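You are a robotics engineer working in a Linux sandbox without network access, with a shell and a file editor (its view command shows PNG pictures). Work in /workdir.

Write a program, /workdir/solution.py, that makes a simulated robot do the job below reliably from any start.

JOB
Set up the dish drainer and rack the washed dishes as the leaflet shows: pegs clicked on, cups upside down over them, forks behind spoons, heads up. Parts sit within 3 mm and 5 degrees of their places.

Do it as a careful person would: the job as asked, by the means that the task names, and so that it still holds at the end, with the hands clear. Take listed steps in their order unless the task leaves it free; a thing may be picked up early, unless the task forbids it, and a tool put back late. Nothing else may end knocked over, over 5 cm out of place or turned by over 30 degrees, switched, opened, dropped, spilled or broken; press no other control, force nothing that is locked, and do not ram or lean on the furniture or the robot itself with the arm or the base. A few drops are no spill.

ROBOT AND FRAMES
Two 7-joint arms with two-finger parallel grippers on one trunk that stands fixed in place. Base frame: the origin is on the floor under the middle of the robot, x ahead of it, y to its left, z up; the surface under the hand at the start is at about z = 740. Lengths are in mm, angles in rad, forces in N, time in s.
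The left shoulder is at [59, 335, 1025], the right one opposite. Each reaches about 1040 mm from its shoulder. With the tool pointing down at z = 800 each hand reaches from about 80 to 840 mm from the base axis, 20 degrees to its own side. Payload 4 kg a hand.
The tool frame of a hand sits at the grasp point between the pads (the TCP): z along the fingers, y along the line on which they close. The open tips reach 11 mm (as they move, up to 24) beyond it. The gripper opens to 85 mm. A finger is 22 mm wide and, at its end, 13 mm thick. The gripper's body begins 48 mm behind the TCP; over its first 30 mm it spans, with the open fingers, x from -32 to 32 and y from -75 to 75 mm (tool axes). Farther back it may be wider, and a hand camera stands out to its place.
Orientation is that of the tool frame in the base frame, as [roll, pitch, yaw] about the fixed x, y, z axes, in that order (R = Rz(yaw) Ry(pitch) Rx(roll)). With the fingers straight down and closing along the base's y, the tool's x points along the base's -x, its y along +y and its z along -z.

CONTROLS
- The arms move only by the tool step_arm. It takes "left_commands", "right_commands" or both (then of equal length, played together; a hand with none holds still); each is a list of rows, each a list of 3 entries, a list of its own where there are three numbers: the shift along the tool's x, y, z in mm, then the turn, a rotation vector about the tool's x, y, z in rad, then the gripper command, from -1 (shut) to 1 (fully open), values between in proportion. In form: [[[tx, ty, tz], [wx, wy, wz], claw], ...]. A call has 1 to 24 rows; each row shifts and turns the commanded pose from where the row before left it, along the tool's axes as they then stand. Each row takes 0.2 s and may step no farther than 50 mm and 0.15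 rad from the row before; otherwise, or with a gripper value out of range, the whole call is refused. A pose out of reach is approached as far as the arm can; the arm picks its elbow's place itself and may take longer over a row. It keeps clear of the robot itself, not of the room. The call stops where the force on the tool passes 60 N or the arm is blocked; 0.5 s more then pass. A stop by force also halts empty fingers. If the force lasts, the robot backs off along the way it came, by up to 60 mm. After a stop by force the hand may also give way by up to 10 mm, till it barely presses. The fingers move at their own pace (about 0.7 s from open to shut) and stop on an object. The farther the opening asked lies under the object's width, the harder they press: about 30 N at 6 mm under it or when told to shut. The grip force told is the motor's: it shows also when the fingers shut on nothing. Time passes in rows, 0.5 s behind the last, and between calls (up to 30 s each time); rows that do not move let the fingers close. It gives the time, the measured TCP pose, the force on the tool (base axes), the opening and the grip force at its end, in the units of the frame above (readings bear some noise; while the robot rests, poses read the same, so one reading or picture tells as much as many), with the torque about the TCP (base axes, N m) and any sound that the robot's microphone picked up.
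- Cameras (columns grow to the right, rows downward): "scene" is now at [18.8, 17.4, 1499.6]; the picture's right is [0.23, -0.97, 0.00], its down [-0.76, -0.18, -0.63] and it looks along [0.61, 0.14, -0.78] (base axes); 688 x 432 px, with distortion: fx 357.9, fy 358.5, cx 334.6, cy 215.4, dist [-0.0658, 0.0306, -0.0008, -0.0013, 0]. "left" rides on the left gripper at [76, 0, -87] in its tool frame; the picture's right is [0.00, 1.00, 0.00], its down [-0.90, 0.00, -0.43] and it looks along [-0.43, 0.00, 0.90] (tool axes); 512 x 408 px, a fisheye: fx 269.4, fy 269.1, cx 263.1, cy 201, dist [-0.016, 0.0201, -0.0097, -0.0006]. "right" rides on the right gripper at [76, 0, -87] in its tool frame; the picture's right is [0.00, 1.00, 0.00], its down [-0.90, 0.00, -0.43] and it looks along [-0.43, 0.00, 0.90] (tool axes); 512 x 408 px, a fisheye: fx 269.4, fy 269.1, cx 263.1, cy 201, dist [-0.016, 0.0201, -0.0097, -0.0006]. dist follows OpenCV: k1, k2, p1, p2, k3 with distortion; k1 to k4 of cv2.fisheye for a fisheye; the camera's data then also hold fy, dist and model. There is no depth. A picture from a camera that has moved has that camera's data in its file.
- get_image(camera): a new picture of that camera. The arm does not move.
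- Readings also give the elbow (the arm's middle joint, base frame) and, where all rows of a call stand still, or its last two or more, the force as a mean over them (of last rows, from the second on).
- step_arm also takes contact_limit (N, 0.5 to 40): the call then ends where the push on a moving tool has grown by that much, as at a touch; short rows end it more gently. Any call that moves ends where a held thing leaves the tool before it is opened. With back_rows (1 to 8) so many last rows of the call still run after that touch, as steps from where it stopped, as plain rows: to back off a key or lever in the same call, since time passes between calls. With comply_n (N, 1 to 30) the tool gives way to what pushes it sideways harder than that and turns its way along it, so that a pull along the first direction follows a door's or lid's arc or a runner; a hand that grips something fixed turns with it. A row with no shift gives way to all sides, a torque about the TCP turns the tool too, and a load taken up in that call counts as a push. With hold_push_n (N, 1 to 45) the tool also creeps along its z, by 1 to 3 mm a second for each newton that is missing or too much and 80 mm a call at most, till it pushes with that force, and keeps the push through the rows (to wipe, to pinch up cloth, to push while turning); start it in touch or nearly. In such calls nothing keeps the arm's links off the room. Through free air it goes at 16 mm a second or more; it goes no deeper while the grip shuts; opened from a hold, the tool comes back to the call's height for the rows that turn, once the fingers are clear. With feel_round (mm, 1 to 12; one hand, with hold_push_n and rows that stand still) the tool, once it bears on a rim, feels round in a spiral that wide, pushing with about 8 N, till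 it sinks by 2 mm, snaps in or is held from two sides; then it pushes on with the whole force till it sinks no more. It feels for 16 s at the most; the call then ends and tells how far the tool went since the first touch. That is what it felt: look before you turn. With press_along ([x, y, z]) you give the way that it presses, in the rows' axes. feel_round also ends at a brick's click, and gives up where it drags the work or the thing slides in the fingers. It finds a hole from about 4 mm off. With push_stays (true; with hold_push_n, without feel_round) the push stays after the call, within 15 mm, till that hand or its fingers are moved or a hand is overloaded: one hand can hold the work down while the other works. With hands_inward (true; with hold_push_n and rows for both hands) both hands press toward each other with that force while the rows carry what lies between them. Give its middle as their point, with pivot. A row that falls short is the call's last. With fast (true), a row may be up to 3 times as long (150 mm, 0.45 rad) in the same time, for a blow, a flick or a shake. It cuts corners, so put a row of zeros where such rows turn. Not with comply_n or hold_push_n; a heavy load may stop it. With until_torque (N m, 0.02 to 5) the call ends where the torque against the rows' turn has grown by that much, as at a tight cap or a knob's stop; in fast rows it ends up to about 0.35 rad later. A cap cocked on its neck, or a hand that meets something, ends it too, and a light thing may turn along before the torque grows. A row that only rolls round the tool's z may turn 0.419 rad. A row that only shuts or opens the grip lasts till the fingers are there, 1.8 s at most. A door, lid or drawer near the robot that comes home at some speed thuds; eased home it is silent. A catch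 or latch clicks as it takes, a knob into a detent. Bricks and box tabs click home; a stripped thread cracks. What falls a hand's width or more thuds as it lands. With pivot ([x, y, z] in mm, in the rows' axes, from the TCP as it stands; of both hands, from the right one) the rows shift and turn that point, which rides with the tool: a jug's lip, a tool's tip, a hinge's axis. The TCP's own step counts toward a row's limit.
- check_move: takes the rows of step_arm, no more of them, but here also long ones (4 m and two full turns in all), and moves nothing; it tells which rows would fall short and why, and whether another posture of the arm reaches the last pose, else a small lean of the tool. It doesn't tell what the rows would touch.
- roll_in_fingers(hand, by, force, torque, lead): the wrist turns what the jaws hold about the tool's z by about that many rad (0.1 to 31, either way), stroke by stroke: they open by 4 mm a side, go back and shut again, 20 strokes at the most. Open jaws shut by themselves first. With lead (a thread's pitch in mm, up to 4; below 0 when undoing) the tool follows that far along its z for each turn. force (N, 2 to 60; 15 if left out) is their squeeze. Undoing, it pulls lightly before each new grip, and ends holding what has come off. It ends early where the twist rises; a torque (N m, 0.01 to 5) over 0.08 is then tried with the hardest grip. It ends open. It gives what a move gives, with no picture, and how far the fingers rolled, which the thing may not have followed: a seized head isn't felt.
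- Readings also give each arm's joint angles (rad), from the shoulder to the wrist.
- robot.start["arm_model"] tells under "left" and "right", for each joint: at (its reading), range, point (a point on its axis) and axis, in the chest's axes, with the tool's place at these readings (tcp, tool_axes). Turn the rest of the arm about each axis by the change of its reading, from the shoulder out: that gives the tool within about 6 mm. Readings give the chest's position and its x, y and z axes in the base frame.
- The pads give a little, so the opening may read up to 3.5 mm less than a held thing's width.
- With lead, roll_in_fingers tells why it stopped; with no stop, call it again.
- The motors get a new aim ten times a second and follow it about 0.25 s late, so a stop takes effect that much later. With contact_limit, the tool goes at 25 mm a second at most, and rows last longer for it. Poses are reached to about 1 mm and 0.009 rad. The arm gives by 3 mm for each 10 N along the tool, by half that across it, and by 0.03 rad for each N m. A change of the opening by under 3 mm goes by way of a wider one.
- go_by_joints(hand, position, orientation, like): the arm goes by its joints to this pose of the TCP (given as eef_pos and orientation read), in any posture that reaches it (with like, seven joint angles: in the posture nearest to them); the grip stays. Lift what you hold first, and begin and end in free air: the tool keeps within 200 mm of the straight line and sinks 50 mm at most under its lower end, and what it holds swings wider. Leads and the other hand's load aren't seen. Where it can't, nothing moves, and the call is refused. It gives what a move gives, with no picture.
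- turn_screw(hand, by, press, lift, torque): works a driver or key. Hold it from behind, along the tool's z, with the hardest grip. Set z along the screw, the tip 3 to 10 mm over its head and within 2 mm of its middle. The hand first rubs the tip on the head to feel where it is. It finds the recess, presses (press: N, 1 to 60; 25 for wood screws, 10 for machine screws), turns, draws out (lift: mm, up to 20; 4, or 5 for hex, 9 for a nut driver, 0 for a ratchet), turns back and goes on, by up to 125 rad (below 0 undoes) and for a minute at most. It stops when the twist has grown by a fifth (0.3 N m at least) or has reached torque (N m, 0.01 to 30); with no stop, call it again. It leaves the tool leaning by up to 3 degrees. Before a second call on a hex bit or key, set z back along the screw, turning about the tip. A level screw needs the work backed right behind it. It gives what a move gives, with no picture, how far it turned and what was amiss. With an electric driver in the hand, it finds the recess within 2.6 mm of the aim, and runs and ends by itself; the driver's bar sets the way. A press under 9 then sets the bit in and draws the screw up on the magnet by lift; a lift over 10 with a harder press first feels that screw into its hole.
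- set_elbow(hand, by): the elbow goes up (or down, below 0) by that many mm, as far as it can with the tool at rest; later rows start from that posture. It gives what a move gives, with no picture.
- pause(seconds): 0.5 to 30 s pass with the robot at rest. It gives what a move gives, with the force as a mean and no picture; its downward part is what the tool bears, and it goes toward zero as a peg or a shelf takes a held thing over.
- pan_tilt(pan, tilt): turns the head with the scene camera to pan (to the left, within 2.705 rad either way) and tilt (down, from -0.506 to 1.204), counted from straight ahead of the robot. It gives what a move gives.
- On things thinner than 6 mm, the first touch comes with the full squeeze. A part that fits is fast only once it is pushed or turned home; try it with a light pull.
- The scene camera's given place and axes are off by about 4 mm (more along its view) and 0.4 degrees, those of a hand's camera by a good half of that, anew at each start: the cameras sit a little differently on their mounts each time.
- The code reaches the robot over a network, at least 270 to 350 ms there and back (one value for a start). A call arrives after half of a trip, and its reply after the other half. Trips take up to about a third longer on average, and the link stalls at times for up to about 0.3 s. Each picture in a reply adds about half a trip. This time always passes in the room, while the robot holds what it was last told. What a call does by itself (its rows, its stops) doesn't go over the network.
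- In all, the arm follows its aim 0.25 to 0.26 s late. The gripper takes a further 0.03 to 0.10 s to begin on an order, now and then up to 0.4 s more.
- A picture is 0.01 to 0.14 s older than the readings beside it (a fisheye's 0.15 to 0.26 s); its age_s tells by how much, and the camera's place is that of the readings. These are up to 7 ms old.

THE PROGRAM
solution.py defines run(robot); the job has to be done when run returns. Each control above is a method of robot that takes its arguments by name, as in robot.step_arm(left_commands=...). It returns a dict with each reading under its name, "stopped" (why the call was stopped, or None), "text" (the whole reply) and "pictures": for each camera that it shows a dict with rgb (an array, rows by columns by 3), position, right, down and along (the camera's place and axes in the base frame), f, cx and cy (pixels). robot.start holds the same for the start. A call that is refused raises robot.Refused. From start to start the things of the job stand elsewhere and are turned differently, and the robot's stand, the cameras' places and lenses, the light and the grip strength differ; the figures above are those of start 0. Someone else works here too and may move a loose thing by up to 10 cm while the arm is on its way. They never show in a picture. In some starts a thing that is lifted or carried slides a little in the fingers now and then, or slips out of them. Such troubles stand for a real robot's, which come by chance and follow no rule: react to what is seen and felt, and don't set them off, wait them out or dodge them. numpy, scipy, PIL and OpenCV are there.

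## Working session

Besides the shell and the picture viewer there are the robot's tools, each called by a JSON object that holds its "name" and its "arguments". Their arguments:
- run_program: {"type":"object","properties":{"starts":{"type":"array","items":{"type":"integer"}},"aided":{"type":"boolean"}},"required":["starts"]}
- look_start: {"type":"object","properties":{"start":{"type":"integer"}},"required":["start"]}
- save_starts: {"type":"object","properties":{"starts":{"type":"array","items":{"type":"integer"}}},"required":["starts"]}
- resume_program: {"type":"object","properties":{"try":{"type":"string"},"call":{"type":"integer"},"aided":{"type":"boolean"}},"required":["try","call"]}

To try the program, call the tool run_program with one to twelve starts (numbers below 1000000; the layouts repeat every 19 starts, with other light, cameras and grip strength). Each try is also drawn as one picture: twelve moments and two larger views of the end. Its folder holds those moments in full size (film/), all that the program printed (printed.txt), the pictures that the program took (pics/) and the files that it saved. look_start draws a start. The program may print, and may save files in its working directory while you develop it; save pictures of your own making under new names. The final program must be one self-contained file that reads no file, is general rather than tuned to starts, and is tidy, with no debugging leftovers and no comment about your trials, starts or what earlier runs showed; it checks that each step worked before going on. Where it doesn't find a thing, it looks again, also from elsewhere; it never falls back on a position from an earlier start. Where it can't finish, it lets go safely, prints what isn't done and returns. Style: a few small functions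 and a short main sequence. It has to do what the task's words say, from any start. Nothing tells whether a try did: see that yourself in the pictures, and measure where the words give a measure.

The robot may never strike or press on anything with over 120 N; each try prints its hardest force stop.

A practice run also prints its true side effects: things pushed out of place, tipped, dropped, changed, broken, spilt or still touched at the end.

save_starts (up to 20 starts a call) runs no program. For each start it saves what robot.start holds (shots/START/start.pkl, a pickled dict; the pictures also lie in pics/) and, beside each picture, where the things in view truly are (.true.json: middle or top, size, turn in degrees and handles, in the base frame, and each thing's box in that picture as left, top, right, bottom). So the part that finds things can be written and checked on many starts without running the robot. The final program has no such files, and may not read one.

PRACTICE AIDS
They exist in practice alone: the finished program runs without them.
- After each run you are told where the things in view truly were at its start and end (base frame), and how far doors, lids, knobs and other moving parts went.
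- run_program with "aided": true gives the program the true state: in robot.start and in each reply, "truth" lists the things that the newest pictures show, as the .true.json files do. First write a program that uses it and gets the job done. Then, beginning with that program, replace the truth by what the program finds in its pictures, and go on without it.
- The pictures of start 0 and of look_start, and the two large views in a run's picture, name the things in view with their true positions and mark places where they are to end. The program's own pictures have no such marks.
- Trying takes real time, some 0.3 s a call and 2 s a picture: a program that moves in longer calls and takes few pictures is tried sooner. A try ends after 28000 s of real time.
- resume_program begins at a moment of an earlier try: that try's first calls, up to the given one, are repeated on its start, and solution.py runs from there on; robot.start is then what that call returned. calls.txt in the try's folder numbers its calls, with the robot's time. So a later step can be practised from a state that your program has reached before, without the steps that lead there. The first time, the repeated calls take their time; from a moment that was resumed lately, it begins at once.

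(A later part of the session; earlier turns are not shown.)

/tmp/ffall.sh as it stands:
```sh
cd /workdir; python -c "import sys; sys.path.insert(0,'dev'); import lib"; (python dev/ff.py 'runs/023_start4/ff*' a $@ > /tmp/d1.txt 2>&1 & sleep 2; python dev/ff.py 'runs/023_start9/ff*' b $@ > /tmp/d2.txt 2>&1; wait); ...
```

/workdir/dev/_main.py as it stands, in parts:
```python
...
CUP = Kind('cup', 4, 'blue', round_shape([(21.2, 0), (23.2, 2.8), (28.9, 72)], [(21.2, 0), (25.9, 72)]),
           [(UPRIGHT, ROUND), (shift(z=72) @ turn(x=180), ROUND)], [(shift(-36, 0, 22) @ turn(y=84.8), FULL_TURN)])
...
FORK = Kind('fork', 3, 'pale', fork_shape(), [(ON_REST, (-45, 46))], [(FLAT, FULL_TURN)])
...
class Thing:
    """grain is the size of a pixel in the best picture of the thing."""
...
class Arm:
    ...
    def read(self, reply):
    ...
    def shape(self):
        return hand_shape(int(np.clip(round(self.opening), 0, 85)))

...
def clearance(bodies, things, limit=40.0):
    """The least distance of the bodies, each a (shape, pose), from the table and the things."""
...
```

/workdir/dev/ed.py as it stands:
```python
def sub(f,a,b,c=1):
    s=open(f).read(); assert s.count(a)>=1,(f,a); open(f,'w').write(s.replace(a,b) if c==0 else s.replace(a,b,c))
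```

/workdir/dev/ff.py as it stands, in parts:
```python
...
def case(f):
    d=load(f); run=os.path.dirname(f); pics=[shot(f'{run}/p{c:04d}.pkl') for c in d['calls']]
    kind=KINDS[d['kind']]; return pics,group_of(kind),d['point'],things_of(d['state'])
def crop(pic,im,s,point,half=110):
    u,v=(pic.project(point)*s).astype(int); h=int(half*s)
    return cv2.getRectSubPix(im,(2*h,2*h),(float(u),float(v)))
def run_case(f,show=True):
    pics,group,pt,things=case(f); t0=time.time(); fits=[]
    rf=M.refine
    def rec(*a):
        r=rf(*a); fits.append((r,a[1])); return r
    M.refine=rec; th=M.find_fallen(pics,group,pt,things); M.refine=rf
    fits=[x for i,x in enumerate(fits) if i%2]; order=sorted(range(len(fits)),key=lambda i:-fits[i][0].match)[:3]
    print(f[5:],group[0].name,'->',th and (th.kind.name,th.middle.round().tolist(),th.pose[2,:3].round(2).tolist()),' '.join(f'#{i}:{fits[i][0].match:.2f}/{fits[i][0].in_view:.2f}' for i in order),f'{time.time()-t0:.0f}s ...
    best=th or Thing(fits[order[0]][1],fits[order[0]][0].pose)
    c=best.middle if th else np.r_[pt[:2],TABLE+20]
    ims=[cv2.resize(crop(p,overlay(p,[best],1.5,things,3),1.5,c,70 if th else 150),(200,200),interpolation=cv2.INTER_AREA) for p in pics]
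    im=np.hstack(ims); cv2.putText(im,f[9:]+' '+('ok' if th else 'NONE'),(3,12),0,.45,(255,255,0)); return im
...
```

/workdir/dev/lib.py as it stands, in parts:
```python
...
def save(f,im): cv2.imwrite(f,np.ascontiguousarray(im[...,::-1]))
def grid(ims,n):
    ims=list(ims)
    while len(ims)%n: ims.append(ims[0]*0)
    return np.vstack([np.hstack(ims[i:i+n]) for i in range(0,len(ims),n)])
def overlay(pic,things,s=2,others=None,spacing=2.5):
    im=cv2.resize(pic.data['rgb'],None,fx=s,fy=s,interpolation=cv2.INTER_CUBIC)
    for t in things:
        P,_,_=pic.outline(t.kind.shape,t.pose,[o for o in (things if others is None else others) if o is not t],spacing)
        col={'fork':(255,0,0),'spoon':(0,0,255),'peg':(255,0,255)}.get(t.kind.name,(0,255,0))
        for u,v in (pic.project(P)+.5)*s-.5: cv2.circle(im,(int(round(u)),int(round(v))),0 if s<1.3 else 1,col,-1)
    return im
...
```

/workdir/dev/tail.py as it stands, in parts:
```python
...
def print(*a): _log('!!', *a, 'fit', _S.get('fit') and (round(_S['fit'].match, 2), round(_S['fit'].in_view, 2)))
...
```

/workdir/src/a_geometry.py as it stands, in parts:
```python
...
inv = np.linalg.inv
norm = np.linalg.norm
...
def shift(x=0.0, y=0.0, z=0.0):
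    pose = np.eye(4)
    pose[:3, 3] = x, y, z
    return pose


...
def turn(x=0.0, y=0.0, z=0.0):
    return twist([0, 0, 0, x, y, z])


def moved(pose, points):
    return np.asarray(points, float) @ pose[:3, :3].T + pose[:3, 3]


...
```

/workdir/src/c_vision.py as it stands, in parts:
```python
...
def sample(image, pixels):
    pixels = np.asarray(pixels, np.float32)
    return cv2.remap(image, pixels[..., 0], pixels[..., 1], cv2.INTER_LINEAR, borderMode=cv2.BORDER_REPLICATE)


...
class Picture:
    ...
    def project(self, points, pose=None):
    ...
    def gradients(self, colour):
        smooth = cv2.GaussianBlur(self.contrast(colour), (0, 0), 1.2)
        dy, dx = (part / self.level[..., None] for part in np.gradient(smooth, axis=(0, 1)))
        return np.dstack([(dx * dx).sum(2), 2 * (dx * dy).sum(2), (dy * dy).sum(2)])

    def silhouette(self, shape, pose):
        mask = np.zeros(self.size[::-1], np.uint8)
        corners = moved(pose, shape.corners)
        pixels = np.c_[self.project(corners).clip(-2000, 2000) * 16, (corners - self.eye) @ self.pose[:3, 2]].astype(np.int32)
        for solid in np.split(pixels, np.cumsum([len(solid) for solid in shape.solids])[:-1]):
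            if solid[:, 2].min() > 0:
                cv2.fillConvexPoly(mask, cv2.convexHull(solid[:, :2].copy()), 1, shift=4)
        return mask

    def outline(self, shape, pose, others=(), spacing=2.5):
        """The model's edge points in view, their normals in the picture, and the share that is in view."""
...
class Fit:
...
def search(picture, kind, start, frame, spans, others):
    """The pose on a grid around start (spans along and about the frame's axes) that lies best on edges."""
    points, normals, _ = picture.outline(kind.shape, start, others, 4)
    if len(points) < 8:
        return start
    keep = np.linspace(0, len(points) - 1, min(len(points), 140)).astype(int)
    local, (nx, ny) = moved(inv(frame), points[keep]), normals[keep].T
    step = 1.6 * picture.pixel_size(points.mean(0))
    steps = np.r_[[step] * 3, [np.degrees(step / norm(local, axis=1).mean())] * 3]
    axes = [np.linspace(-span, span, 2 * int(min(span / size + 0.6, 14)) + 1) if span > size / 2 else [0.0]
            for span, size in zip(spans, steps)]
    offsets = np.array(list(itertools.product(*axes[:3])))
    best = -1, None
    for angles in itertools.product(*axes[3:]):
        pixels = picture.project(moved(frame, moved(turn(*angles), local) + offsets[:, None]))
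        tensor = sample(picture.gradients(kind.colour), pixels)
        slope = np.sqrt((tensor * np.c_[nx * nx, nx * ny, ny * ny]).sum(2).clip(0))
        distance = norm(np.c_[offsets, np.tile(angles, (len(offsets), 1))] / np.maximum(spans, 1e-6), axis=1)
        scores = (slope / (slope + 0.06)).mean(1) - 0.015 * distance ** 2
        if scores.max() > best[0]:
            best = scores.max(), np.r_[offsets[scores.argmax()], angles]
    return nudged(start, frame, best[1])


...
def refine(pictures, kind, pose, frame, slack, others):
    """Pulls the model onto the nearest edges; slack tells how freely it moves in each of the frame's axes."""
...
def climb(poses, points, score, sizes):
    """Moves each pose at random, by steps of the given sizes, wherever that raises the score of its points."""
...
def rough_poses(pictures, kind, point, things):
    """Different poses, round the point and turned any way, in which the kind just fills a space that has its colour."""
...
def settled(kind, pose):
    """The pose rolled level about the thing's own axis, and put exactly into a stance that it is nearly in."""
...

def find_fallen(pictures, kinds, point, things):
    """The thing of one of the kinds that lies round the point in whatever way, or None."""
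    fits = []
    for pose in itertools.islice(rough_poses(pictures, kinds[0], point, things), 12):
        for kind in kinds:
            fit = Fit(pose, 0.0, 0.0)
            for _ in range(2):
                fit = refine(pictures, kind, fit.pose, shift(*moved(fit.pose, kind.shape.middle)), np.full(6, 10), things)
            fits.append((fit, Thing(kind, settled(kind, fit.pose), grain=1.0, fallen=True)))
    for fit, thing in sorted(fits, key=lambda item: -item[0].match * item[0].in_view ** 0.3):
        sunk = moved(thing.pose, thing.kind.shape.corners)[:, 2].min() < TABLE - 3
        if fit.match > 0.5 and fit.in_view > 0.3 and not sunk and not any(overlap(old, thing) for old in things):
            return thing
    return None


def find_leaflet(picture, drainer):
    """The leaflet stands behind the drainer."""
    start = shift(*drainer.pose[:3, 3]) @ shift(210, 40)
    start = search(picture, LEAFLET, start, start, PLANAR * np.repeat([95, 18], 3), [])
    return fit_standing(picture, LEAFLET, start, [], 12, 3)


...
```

```bash
cd /workdir; python - <<'E'
import sys; sys.path.insert(0,'dev')
from ed import sub
C='src/c_vision.py'; A='src/a_geometry.py'
sub(C,'''    def silhouette(self, shape, pose):''','''    def edginess(self, points, normals, colour):
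        """For each row of points: how well they lie on edges that run across the normals."""
        tensor, (nx, ny) = sample(self.gradients(colour), self.project(points)), normals.T
        slope = np.sqrt((tensor * np.c_[nx * nx, nx * ny, ny * ny]).sum(2).clip(0))
        return (slope / (slope + 0.06)).mean(1)

    def silhouette(self, shape, pose):''')
sub(C,'''    local, (nx, ny) = moved(inv(frame), points[keep]), normals[keep].T
''','''    local = moved(inv(frame), points[keep])
''')
sub(C,'''        pixels = picture.project(moved(frame, moved(turn(*angles), local) + offsets[:, None]))
        tensor = sample(picture.gradients(kind.colour), pixels)
        slope = np.sqrt((tensor * np.c_[nx * nx, nx * ny, ny * ny]).sum(2).clip(0))
        distance = norm(np.c_[offsets, np.tile(angles, (len(offsets), 1))] / np.maximum(spans, 1e-6), axis=1)
        scores = (slope / (slope + 0.06)).mean(1) - 0.015 * distance ** 2
''','''        places = moved(frame, moved(turn(*angles), local) + offsets[:, None])
        distance = norm(np.c_[offsets, np.tile(angles, (len(offsets), 1))] / np.maximum(spans, 1e-6), axis=1)
        scores = picture.edginess(places, normals[keep], kind.colour) - 0.015 * distance ** 2
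''')
s=open(C).read()
a=s.index('def find_fallen('); b=s.index('def find_leaflet(')
s=s[:a]+'''def fit_freely(pictures, kind, pose, others):
    """Fits a thing in all its six freedoms to pictures from several sides."""
    pose = settled(kind, pose)
    views = [(picture, *picture.outline(kind.shape, pose, others, 7)[:2]) for picture in pictures]
    views = [view for view in views if len(view[1]) > 4]

    def edginess(places):
        parts = np.split(places, np.cumsum([len(points) for _, points, _ in views]), axis=1)
        return sum(picture.edginess(part, normals, kind.colour) for (picture, _, normals), part in zip(views, parts))

    if len(views) < 2:
        return Fit(pose, 0.0, 0.0)
    points = moved(inv(pose), np.concatenate([points for _, points, _ in views]))
    pose = settled(kind, climb(np.tile(pose, (30, 1, 1)), points, edginess, np.geomspace(3, 0.5, 40))[0])
    return refine(pictures, kind, pose, shift(*moved(pose, kind.shape.middle)), np.full(6, 10), others)


def find_fallen(pictures, kinds, point, things):
    """The thing of one of the kinds that rests round the point in whatever way, or None."""
    def merit(item):
        return item[0].match * item[0].in_view ** 0.3

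    rough = itertools.islice(rough_poses(pictures, kinds[0], point, things), 12)
    fits = sorted([(fit_freely(pictures, kind, pose, things), kind) for pose in rough for kind in kinds], key=merit)
    fits += [(fit_freely(pictures, kind, fit.pose, things), kind) for fit, _ in fits[-4:] for kind in kinds]
    for fit, kind in sorted(fits, key=merit, reverse=True):
        thing = Thing(kind, settled(kind, fit.pose), grain=1.0, fallen=True)
        if fit.match > 0.6 and fit.in_view > 0.3 and -3.5 < clearance([(kind.shape, thing.pose)], things) < 5:
            return thing
    return None


'''+s[b:]
open(C,'w').write(s)
s=open('dev/ff.py').read()
s=s.replace("fits=[x for i,x in enumerate(fits) if i%2]; ","")
open('dev/ff.py','w').write(s)
E
bash /tmp/ffall.sh
```

```text
start4/ff0043_21.pkl cup -> ('cup', [583.0, -215.0, 776.0], [0.0, 0.0, -1.0]) #2:0.94/1.00 #13:0.93/1.00 #14:0.93/1.00 7s
start4/ff0075_22.pkl peg -> ('peg', [491.0, -50.0, 770.0], [0.0, 0.0, 1.0]) #14:0.97/0.94 #15:0.96/0.94 #13:0.96/0.94 8s
start4/ff0102_21.pkl fork -> None #11:0.56/0.65 #30:0.53/0.47 #31:0.53/0.52 12s
start4/ff0139_20.pkl plate rack -> ('plate rack', [453.0, 186.0, 788.0], [0.31, 0.0, 0.95]) #15:0.90/1.00 #0:0.89/1.00 #11:0.68/0.99 11s
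start4/ff0170_19.pkl fork -> ('fork', [461.0, -248.0, 758.0], [-1.0, 0.0, 0.0]) #6:0.89/0.86 #30:0.89/0.86 #0:0.89/0.86 10s
start4/ff0199_18.pkl cutlery holder -> ('cutlery holder', [661.0, -146.0, 769.0], [-1.0, -0.0, 0.01]) #1:0.96/0.96 #15:0.96/0.96 #8:0.68/0.95 7s
start4/ff0231_17.pkl plate -> ('plate', [627.0, 600.0, 751.0], [0.0, 0.0, 1.0]) #5:0.97/1.00 #15:0.96/1.00 #13:0.78/1.00 6s
start4/ff0260_16.pkl peg -> ('peg', [491.0, -50.0, 770.0], [0.0, 0.0, 1.0]) #14:0.96/0.99 #7:0.96/0.99 #15:0.96/0.99 9s
start4/ff0288_15.pkl cup -> ('cup', [721.0, -323.0, 765.0], [-1.0, 0.0, 0.09]) #13:0.92/0.96 #15:0.92/0.96 #1:0.92/0.96 7s
start4/ff0311_14.pkl fork -> ('fork', [459.0, -320.0, 758.0], [-1.0, 0.0, 0.0]) #13:0.84/0.94 #25:0.83/0.94 #27:0.83/0.94 10s
start4/ff0339_13.pkl cup -> ('cup', [721.0, -323.0, 765.0], [-1.0, 0.0, 0.09]) #9:0.93/0.96 #0:0.93/0.96 #15:0.93/0.96 7s
start4/ff0368_12.pkl plate -> ('plate', [466.0, 556.0, 751.0], [0.0, 0.0, 1.0]) #9:0.98/1.00 #15:0.98/1.00 #3:0.84/1.00 8s
start9/ff0046_21.pkl cup -> ('cup', [599.0, -277.0, 776.0], [0.0, 0.0, -1.0]) #13:0.92/1.00 #12:0.91/1.00 #5:0.91/1.00 7s
start9/ff0060_21.pkl cup -> ('cup', [599.0, -277.0, 776.0], [0.0, 0.0, -1.0]) #0:0.93/1.00 #13:0.93/1.00 #10:0.92/1.00 8s
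start9/ff0095_22.pkl peg -> ('peg', [561.0, -188.0, 748.0], [-1.0, 0.0, -0.09]) #0:0.94/0.87 #14:0.94/0.87 #13:0.94/0.87 8s
start9/ff0123_21.pkl fork -> ('fork', [464.0, -248.0, 753.0], [-0.99, -0.0, -0.15]) #28:0.84/0.98 #30:0.84/0.98 #26:0.84/0.98 10s
start9/ff0153_20.pkl cup -> ('cup', [594.0, -340.0, 777.0], [-0.12, 0.0, 0.99]) #14:0.65/0.98 #15:0.65/0.97 #7:0.65/1.00 7s
start9/ff0183_19.pkl plate rack -> ('plate rack', [406.0, 211.0, 778.0], [0.0, 0.0, 1.0]) #0:0.93/1.00 #15:0.93/1.00 #2:0.93/1.00 12s
start9/ff0212_17.pkl fork -> ('fork', [464.0, -249.0, 754.0], [-0.99, 0.0, -0.16]) #30:0.83/0.99 #26:0.83/0.99 #8:0.83/0.99 10s
start9/ff0218_17.pkl fork -> ('fork', [464.0, -249.0, 754.0], [-0.99, 0.0, -0.16]) #30:0.84/0.98 #20:0.84/0.98 #14:0.84/0.98 11s
start9/ff0248_16.pkl cutlery holder -> ('cutlery holder', [776.0, -150.0, 779.0], [0.0, 0.0, 1.0]) #15:0.94/1.00 #0:0.94/1.00 #12:0.92/1.00 10s
start9/ff0279_15.pkl plate -> ('plate', [666.0, 343.0, 751.0], [0.0, 0.0, 1.0]) #15:1.00/1.00 #13:0.99/1.00 #10:0.99/1.00 8s
start9/ff0306_14.pkl peg -> ('peg', [429.0, 73.0, 748.0], [-1.0, 0.0, -0.09]) #5:0.89/0.98 #0:0.88/0.98 #3:0.88/0.98 8s
start9/ff0335_13.pkl cup -> ('cup', [678.0, -365.0, 765.0], [-1.0, 0.0, 0.09]) #5:0.90/0.97 #13:0.90/0.97 #14:0.90/0.97 6s
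start9/ff0364_12.pkl fork -> ('fork', [464.0, -248.0, 753.0], [-0.99, -0.0, -0.15]) #26:0.89/0.97 #4:0.89/0.97 #0:0.89/0.97 10s
start9/ff0393_11.pkl cup -> ('cup', [613.0, -44.0, 774.0], [-1.0, -0.0, 0.09]) #14:0.92/0.98 #15:0.92/0.98 #0:0.92/0.98 9s
start9/ff0424_10.pkl plate -> ('plate', [476.0, 290.0, 751.0], [0.0, 0.0, 1.0]) #15:0.98/1.00 #9:0.97/1.00 #14:0.97/0.95 8s
```

```bash
cd /workdir; python - <<'E'
import sys; sys.path.insert(0,'dev')
from ff import *
rows=[]
pics,group,pt,things=case('runs/023_start4/ff0102_21.pkl')
c=np.array([461,-248,758.])
rows+=[crop(p,overlay(p,things,2.5,things,3),2.5,c,100) for p in pics]
for pose in itertools.islice(rough_poses(pics,group[0],pt,things),12): print(moved(pose,FORK.shape.middle),pose[:3,2])
pics,group,pt,things=case('runs/023_start9/ff0153_20.pkl')
t=Thing(CUP,shift(598,-340,740)); f=refine(pics,CUP,t.pose,t.pose,np.full(6,10),things); print(f.match,f.pose); t.pose=f.pose
rows+=[crop(p,overlay(p,[t],5,things,3),5,t.middle,50) for p in pics]
save('out/a.png',grid(rows,3))
E
```

```text
Traceback (most recent call last):
  File "<stdin>", line 6, in <module>
  File "/workdir/dev/lib.py", line 15, in overlay
    P,_,_=pic.outline(t.kind.shape,t.pose,[o for o in (things if others is None else others) if o is not t],spacing)
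          ~~~~~~~~~~~^^^^^^^^^^^^^^^^^^^^^^^^^^^^^^^^^^^^^^^^^^^^^^^^^^^^^^^^^^^^^^^^^^^^^^^^^^^^^^^^^^^^^^^^^^^^^^^
  File "/workdir/dev/_main.py", line 463, in outline
    points, directions = shape.edges(moved(inv(pose), self.eye), spacing * size)
                         ~~~~~~~~~~~^^^^^^^^^^^^^^^^^^^^^^^^^^^^^^^^^^^^^^^^^^^^
  File "/workdir/dev/_main.py", line 165, in edges
    spans = lines[:, 1] - lines[:, 0]
            ~~~~~^^^^^^
IndexError: too many indices for array: array is 1-dimensional, but 2 were indexed
```

View /workdir/out/a.png

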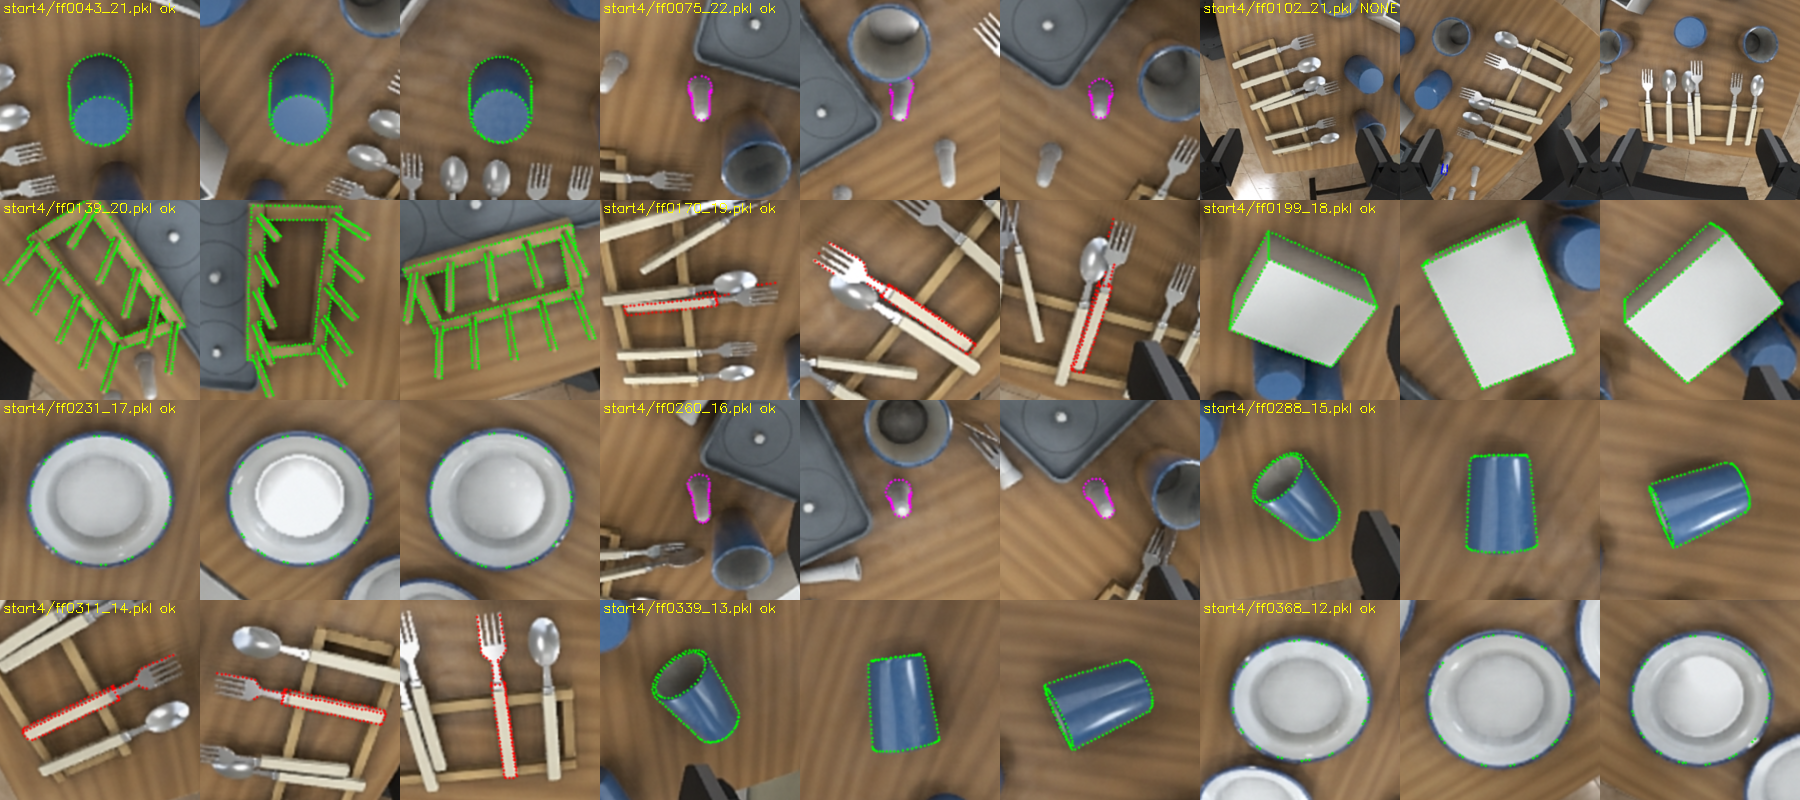

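```bash
cd /workdir; sed -i 's/^    for t in things:$/    for t in [t for t in things if t.kind is not REST]:/' dev/lib.py; python - <<'E'
import sys; sys.path.insert(0,'dev')
from ff import *
rows=[]
pics,group,pt,things=case('runs/023_start4/ff0102_21.pkl')
c=np.array([461,-248,758.])
rows+=[crop(p,overlay(p,things,2.5,things,3),2.5,c,100) for p in pics]
for pose in itertools.islice(rough_poses(pics,group[0],pt,things),12): print(moved(pose,FORK.shape.middle),pose[:3,2])
pics,group,pt,things=case('runs/023_start9/ff0153_20.pkl')
t=Thing(CUP,shift(598,-340,740)); f=refine(pics,CUP,t.pose,t.pose,np.full(6,10),things); print(f.match,f.pose); t.pose=f.pose
rows+=[crop(p,overlay(p,[t],5,things,3),5,t.middle,50) for p in pics]
save('out/a.png',grid(rows,3))
E
```

```text
[489.8   23.24 745.53] [ 0.02  1.   -0.01]
[491.41   4.71 746.29] [0.03 1.   0.03]
[491.06  22.68 798.31] [-0.01  1.   -0.01]
[490.02   3.91 753.91] [-0.04  0.99 -0.09]
[491.04  -8.74 747.09] [ 0.03 -1.    0.01]
[490.56   4.47 769.5 ] [-0.    0.93 -0.36]
[491.38 -10.15 774.9 ] [0.03 0.9  0.44]
[492.14 -24.6  781.48] [ 0.   -0.86  0.51]
[491.54   2.95 761.3 ] [-0.02  0.98 -0.2 ]
[491.8   23.89 772.03] [0.02 0.93 0.36]
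[491.05  -2.4  770.4 ] [-0.03  0.91 -0.41]
[491.06   0.18 782.44] [-0.01  0.93 -0.36]
0.7391145573678234 [[   1.     -0.01    0.01  597.67]
 [   0.01    1.     -0.01 -339.81]
 [  -0.01    0.01    1.    740.69]
 [   0.      0.      0.      1.  ]]
```

View /workdir/out/a.png

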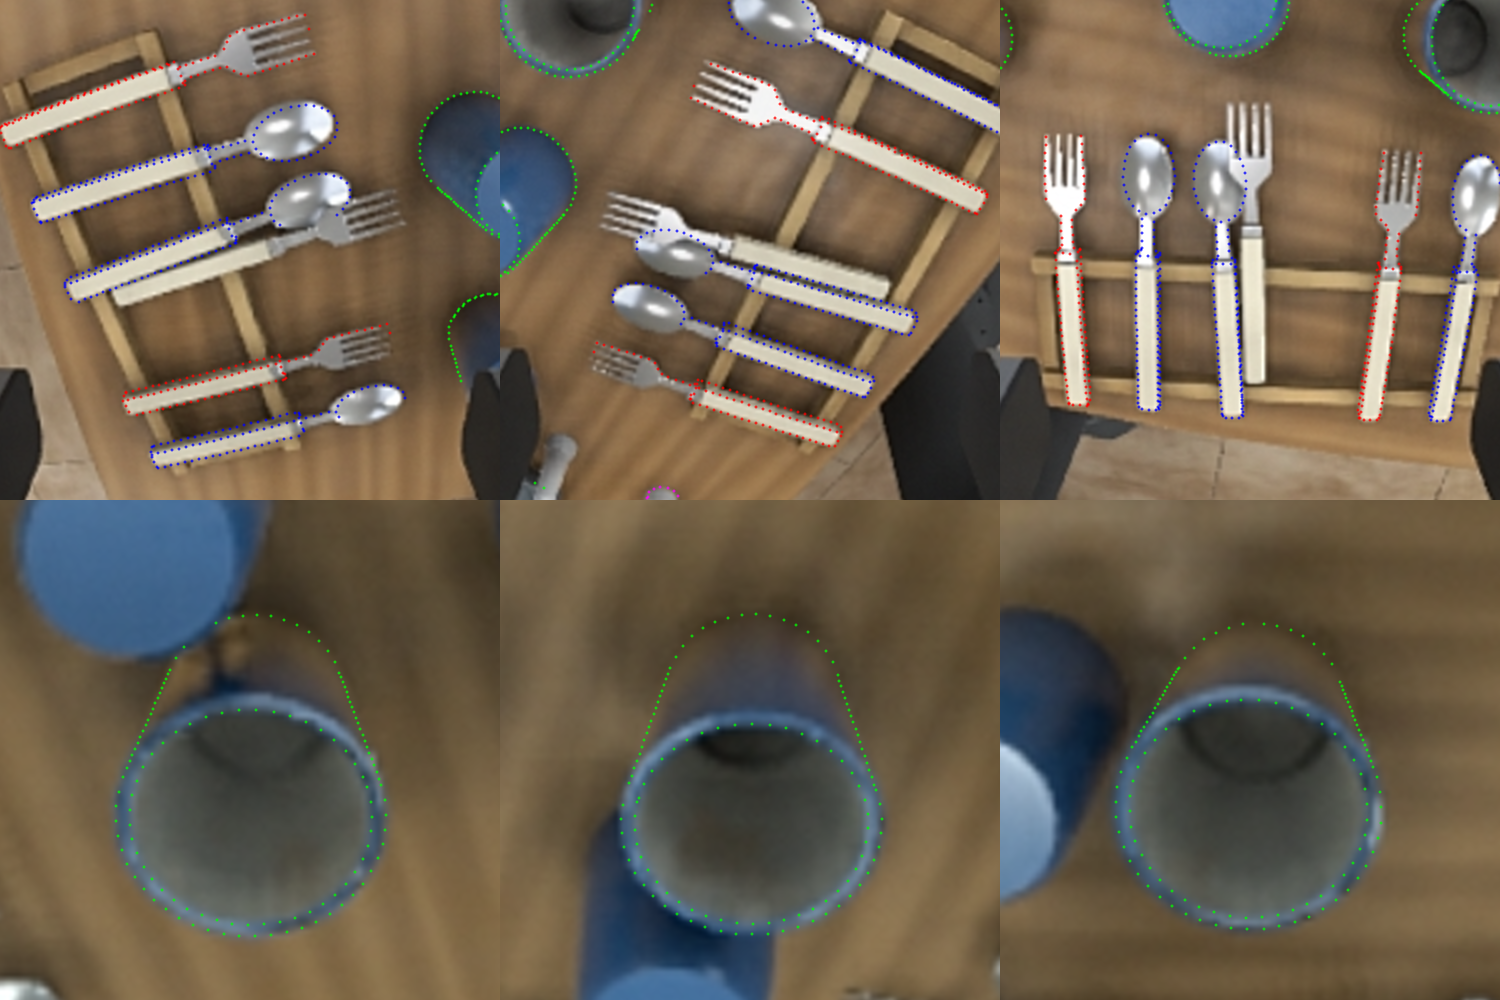

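```bash
cd /workdir && wc -l src/*.py dev/*.py && ls runs | tail -20
```

```text
019_start2: first complete job (by resumes). dev/dry.py = kinematic dry run over layouts (V=1, K=kinds); all layouts planned OK.
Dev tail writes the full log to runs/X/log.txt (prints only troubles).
   189 src/a_geometry.py
   156 src/b_models.py
   438 src/c_vision.py
   152 src/d_arm.py
   275 src/e_plan.py
   220 src/f_scene.py
   314 src/g_job.py
  1744 dev/_main.py
    48 dev/base.py
     8 dev/build.py
    33 dev/cal.py
    37 dev/cam.py
    24 dev/col.py
    27 dev/col2.py
    90 dev/dry.py
    46 dev/e1.py
    14 dev/e2.py
     2 dev/ed.py
    24 dev/ff.py
    28 dev/fitshape.py
    33 dev/kin.py
    36 dev/lib.py
    26 dev/m2.py
     9 dev/m3.py
    13 dev/meas.py
    19 dev/mos.py
    24 dev/mos2.py
    14 dev/show.py
    21 dev/t1.py
    20 dev/t2.py
    12 dev/t3.py
    10 dev/t4.py
     9 dev/t5.py
    29 dev/t6.py
    13 dev/t7.py
    23 dev/t8.py
    40 dev/t9.py
   123 dev/tail.py
    93 dev/tail_x.py
  4436 total
010_start2
011_start2
012_start2
013_start2
014_start2
015_start2
016_start2
017_start2
018_start2
019_start2
020_start1
020_start3
020_start8
021_start0
021_start3
021_start5
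021_start7
022_start0
023_start4
023_start9
```

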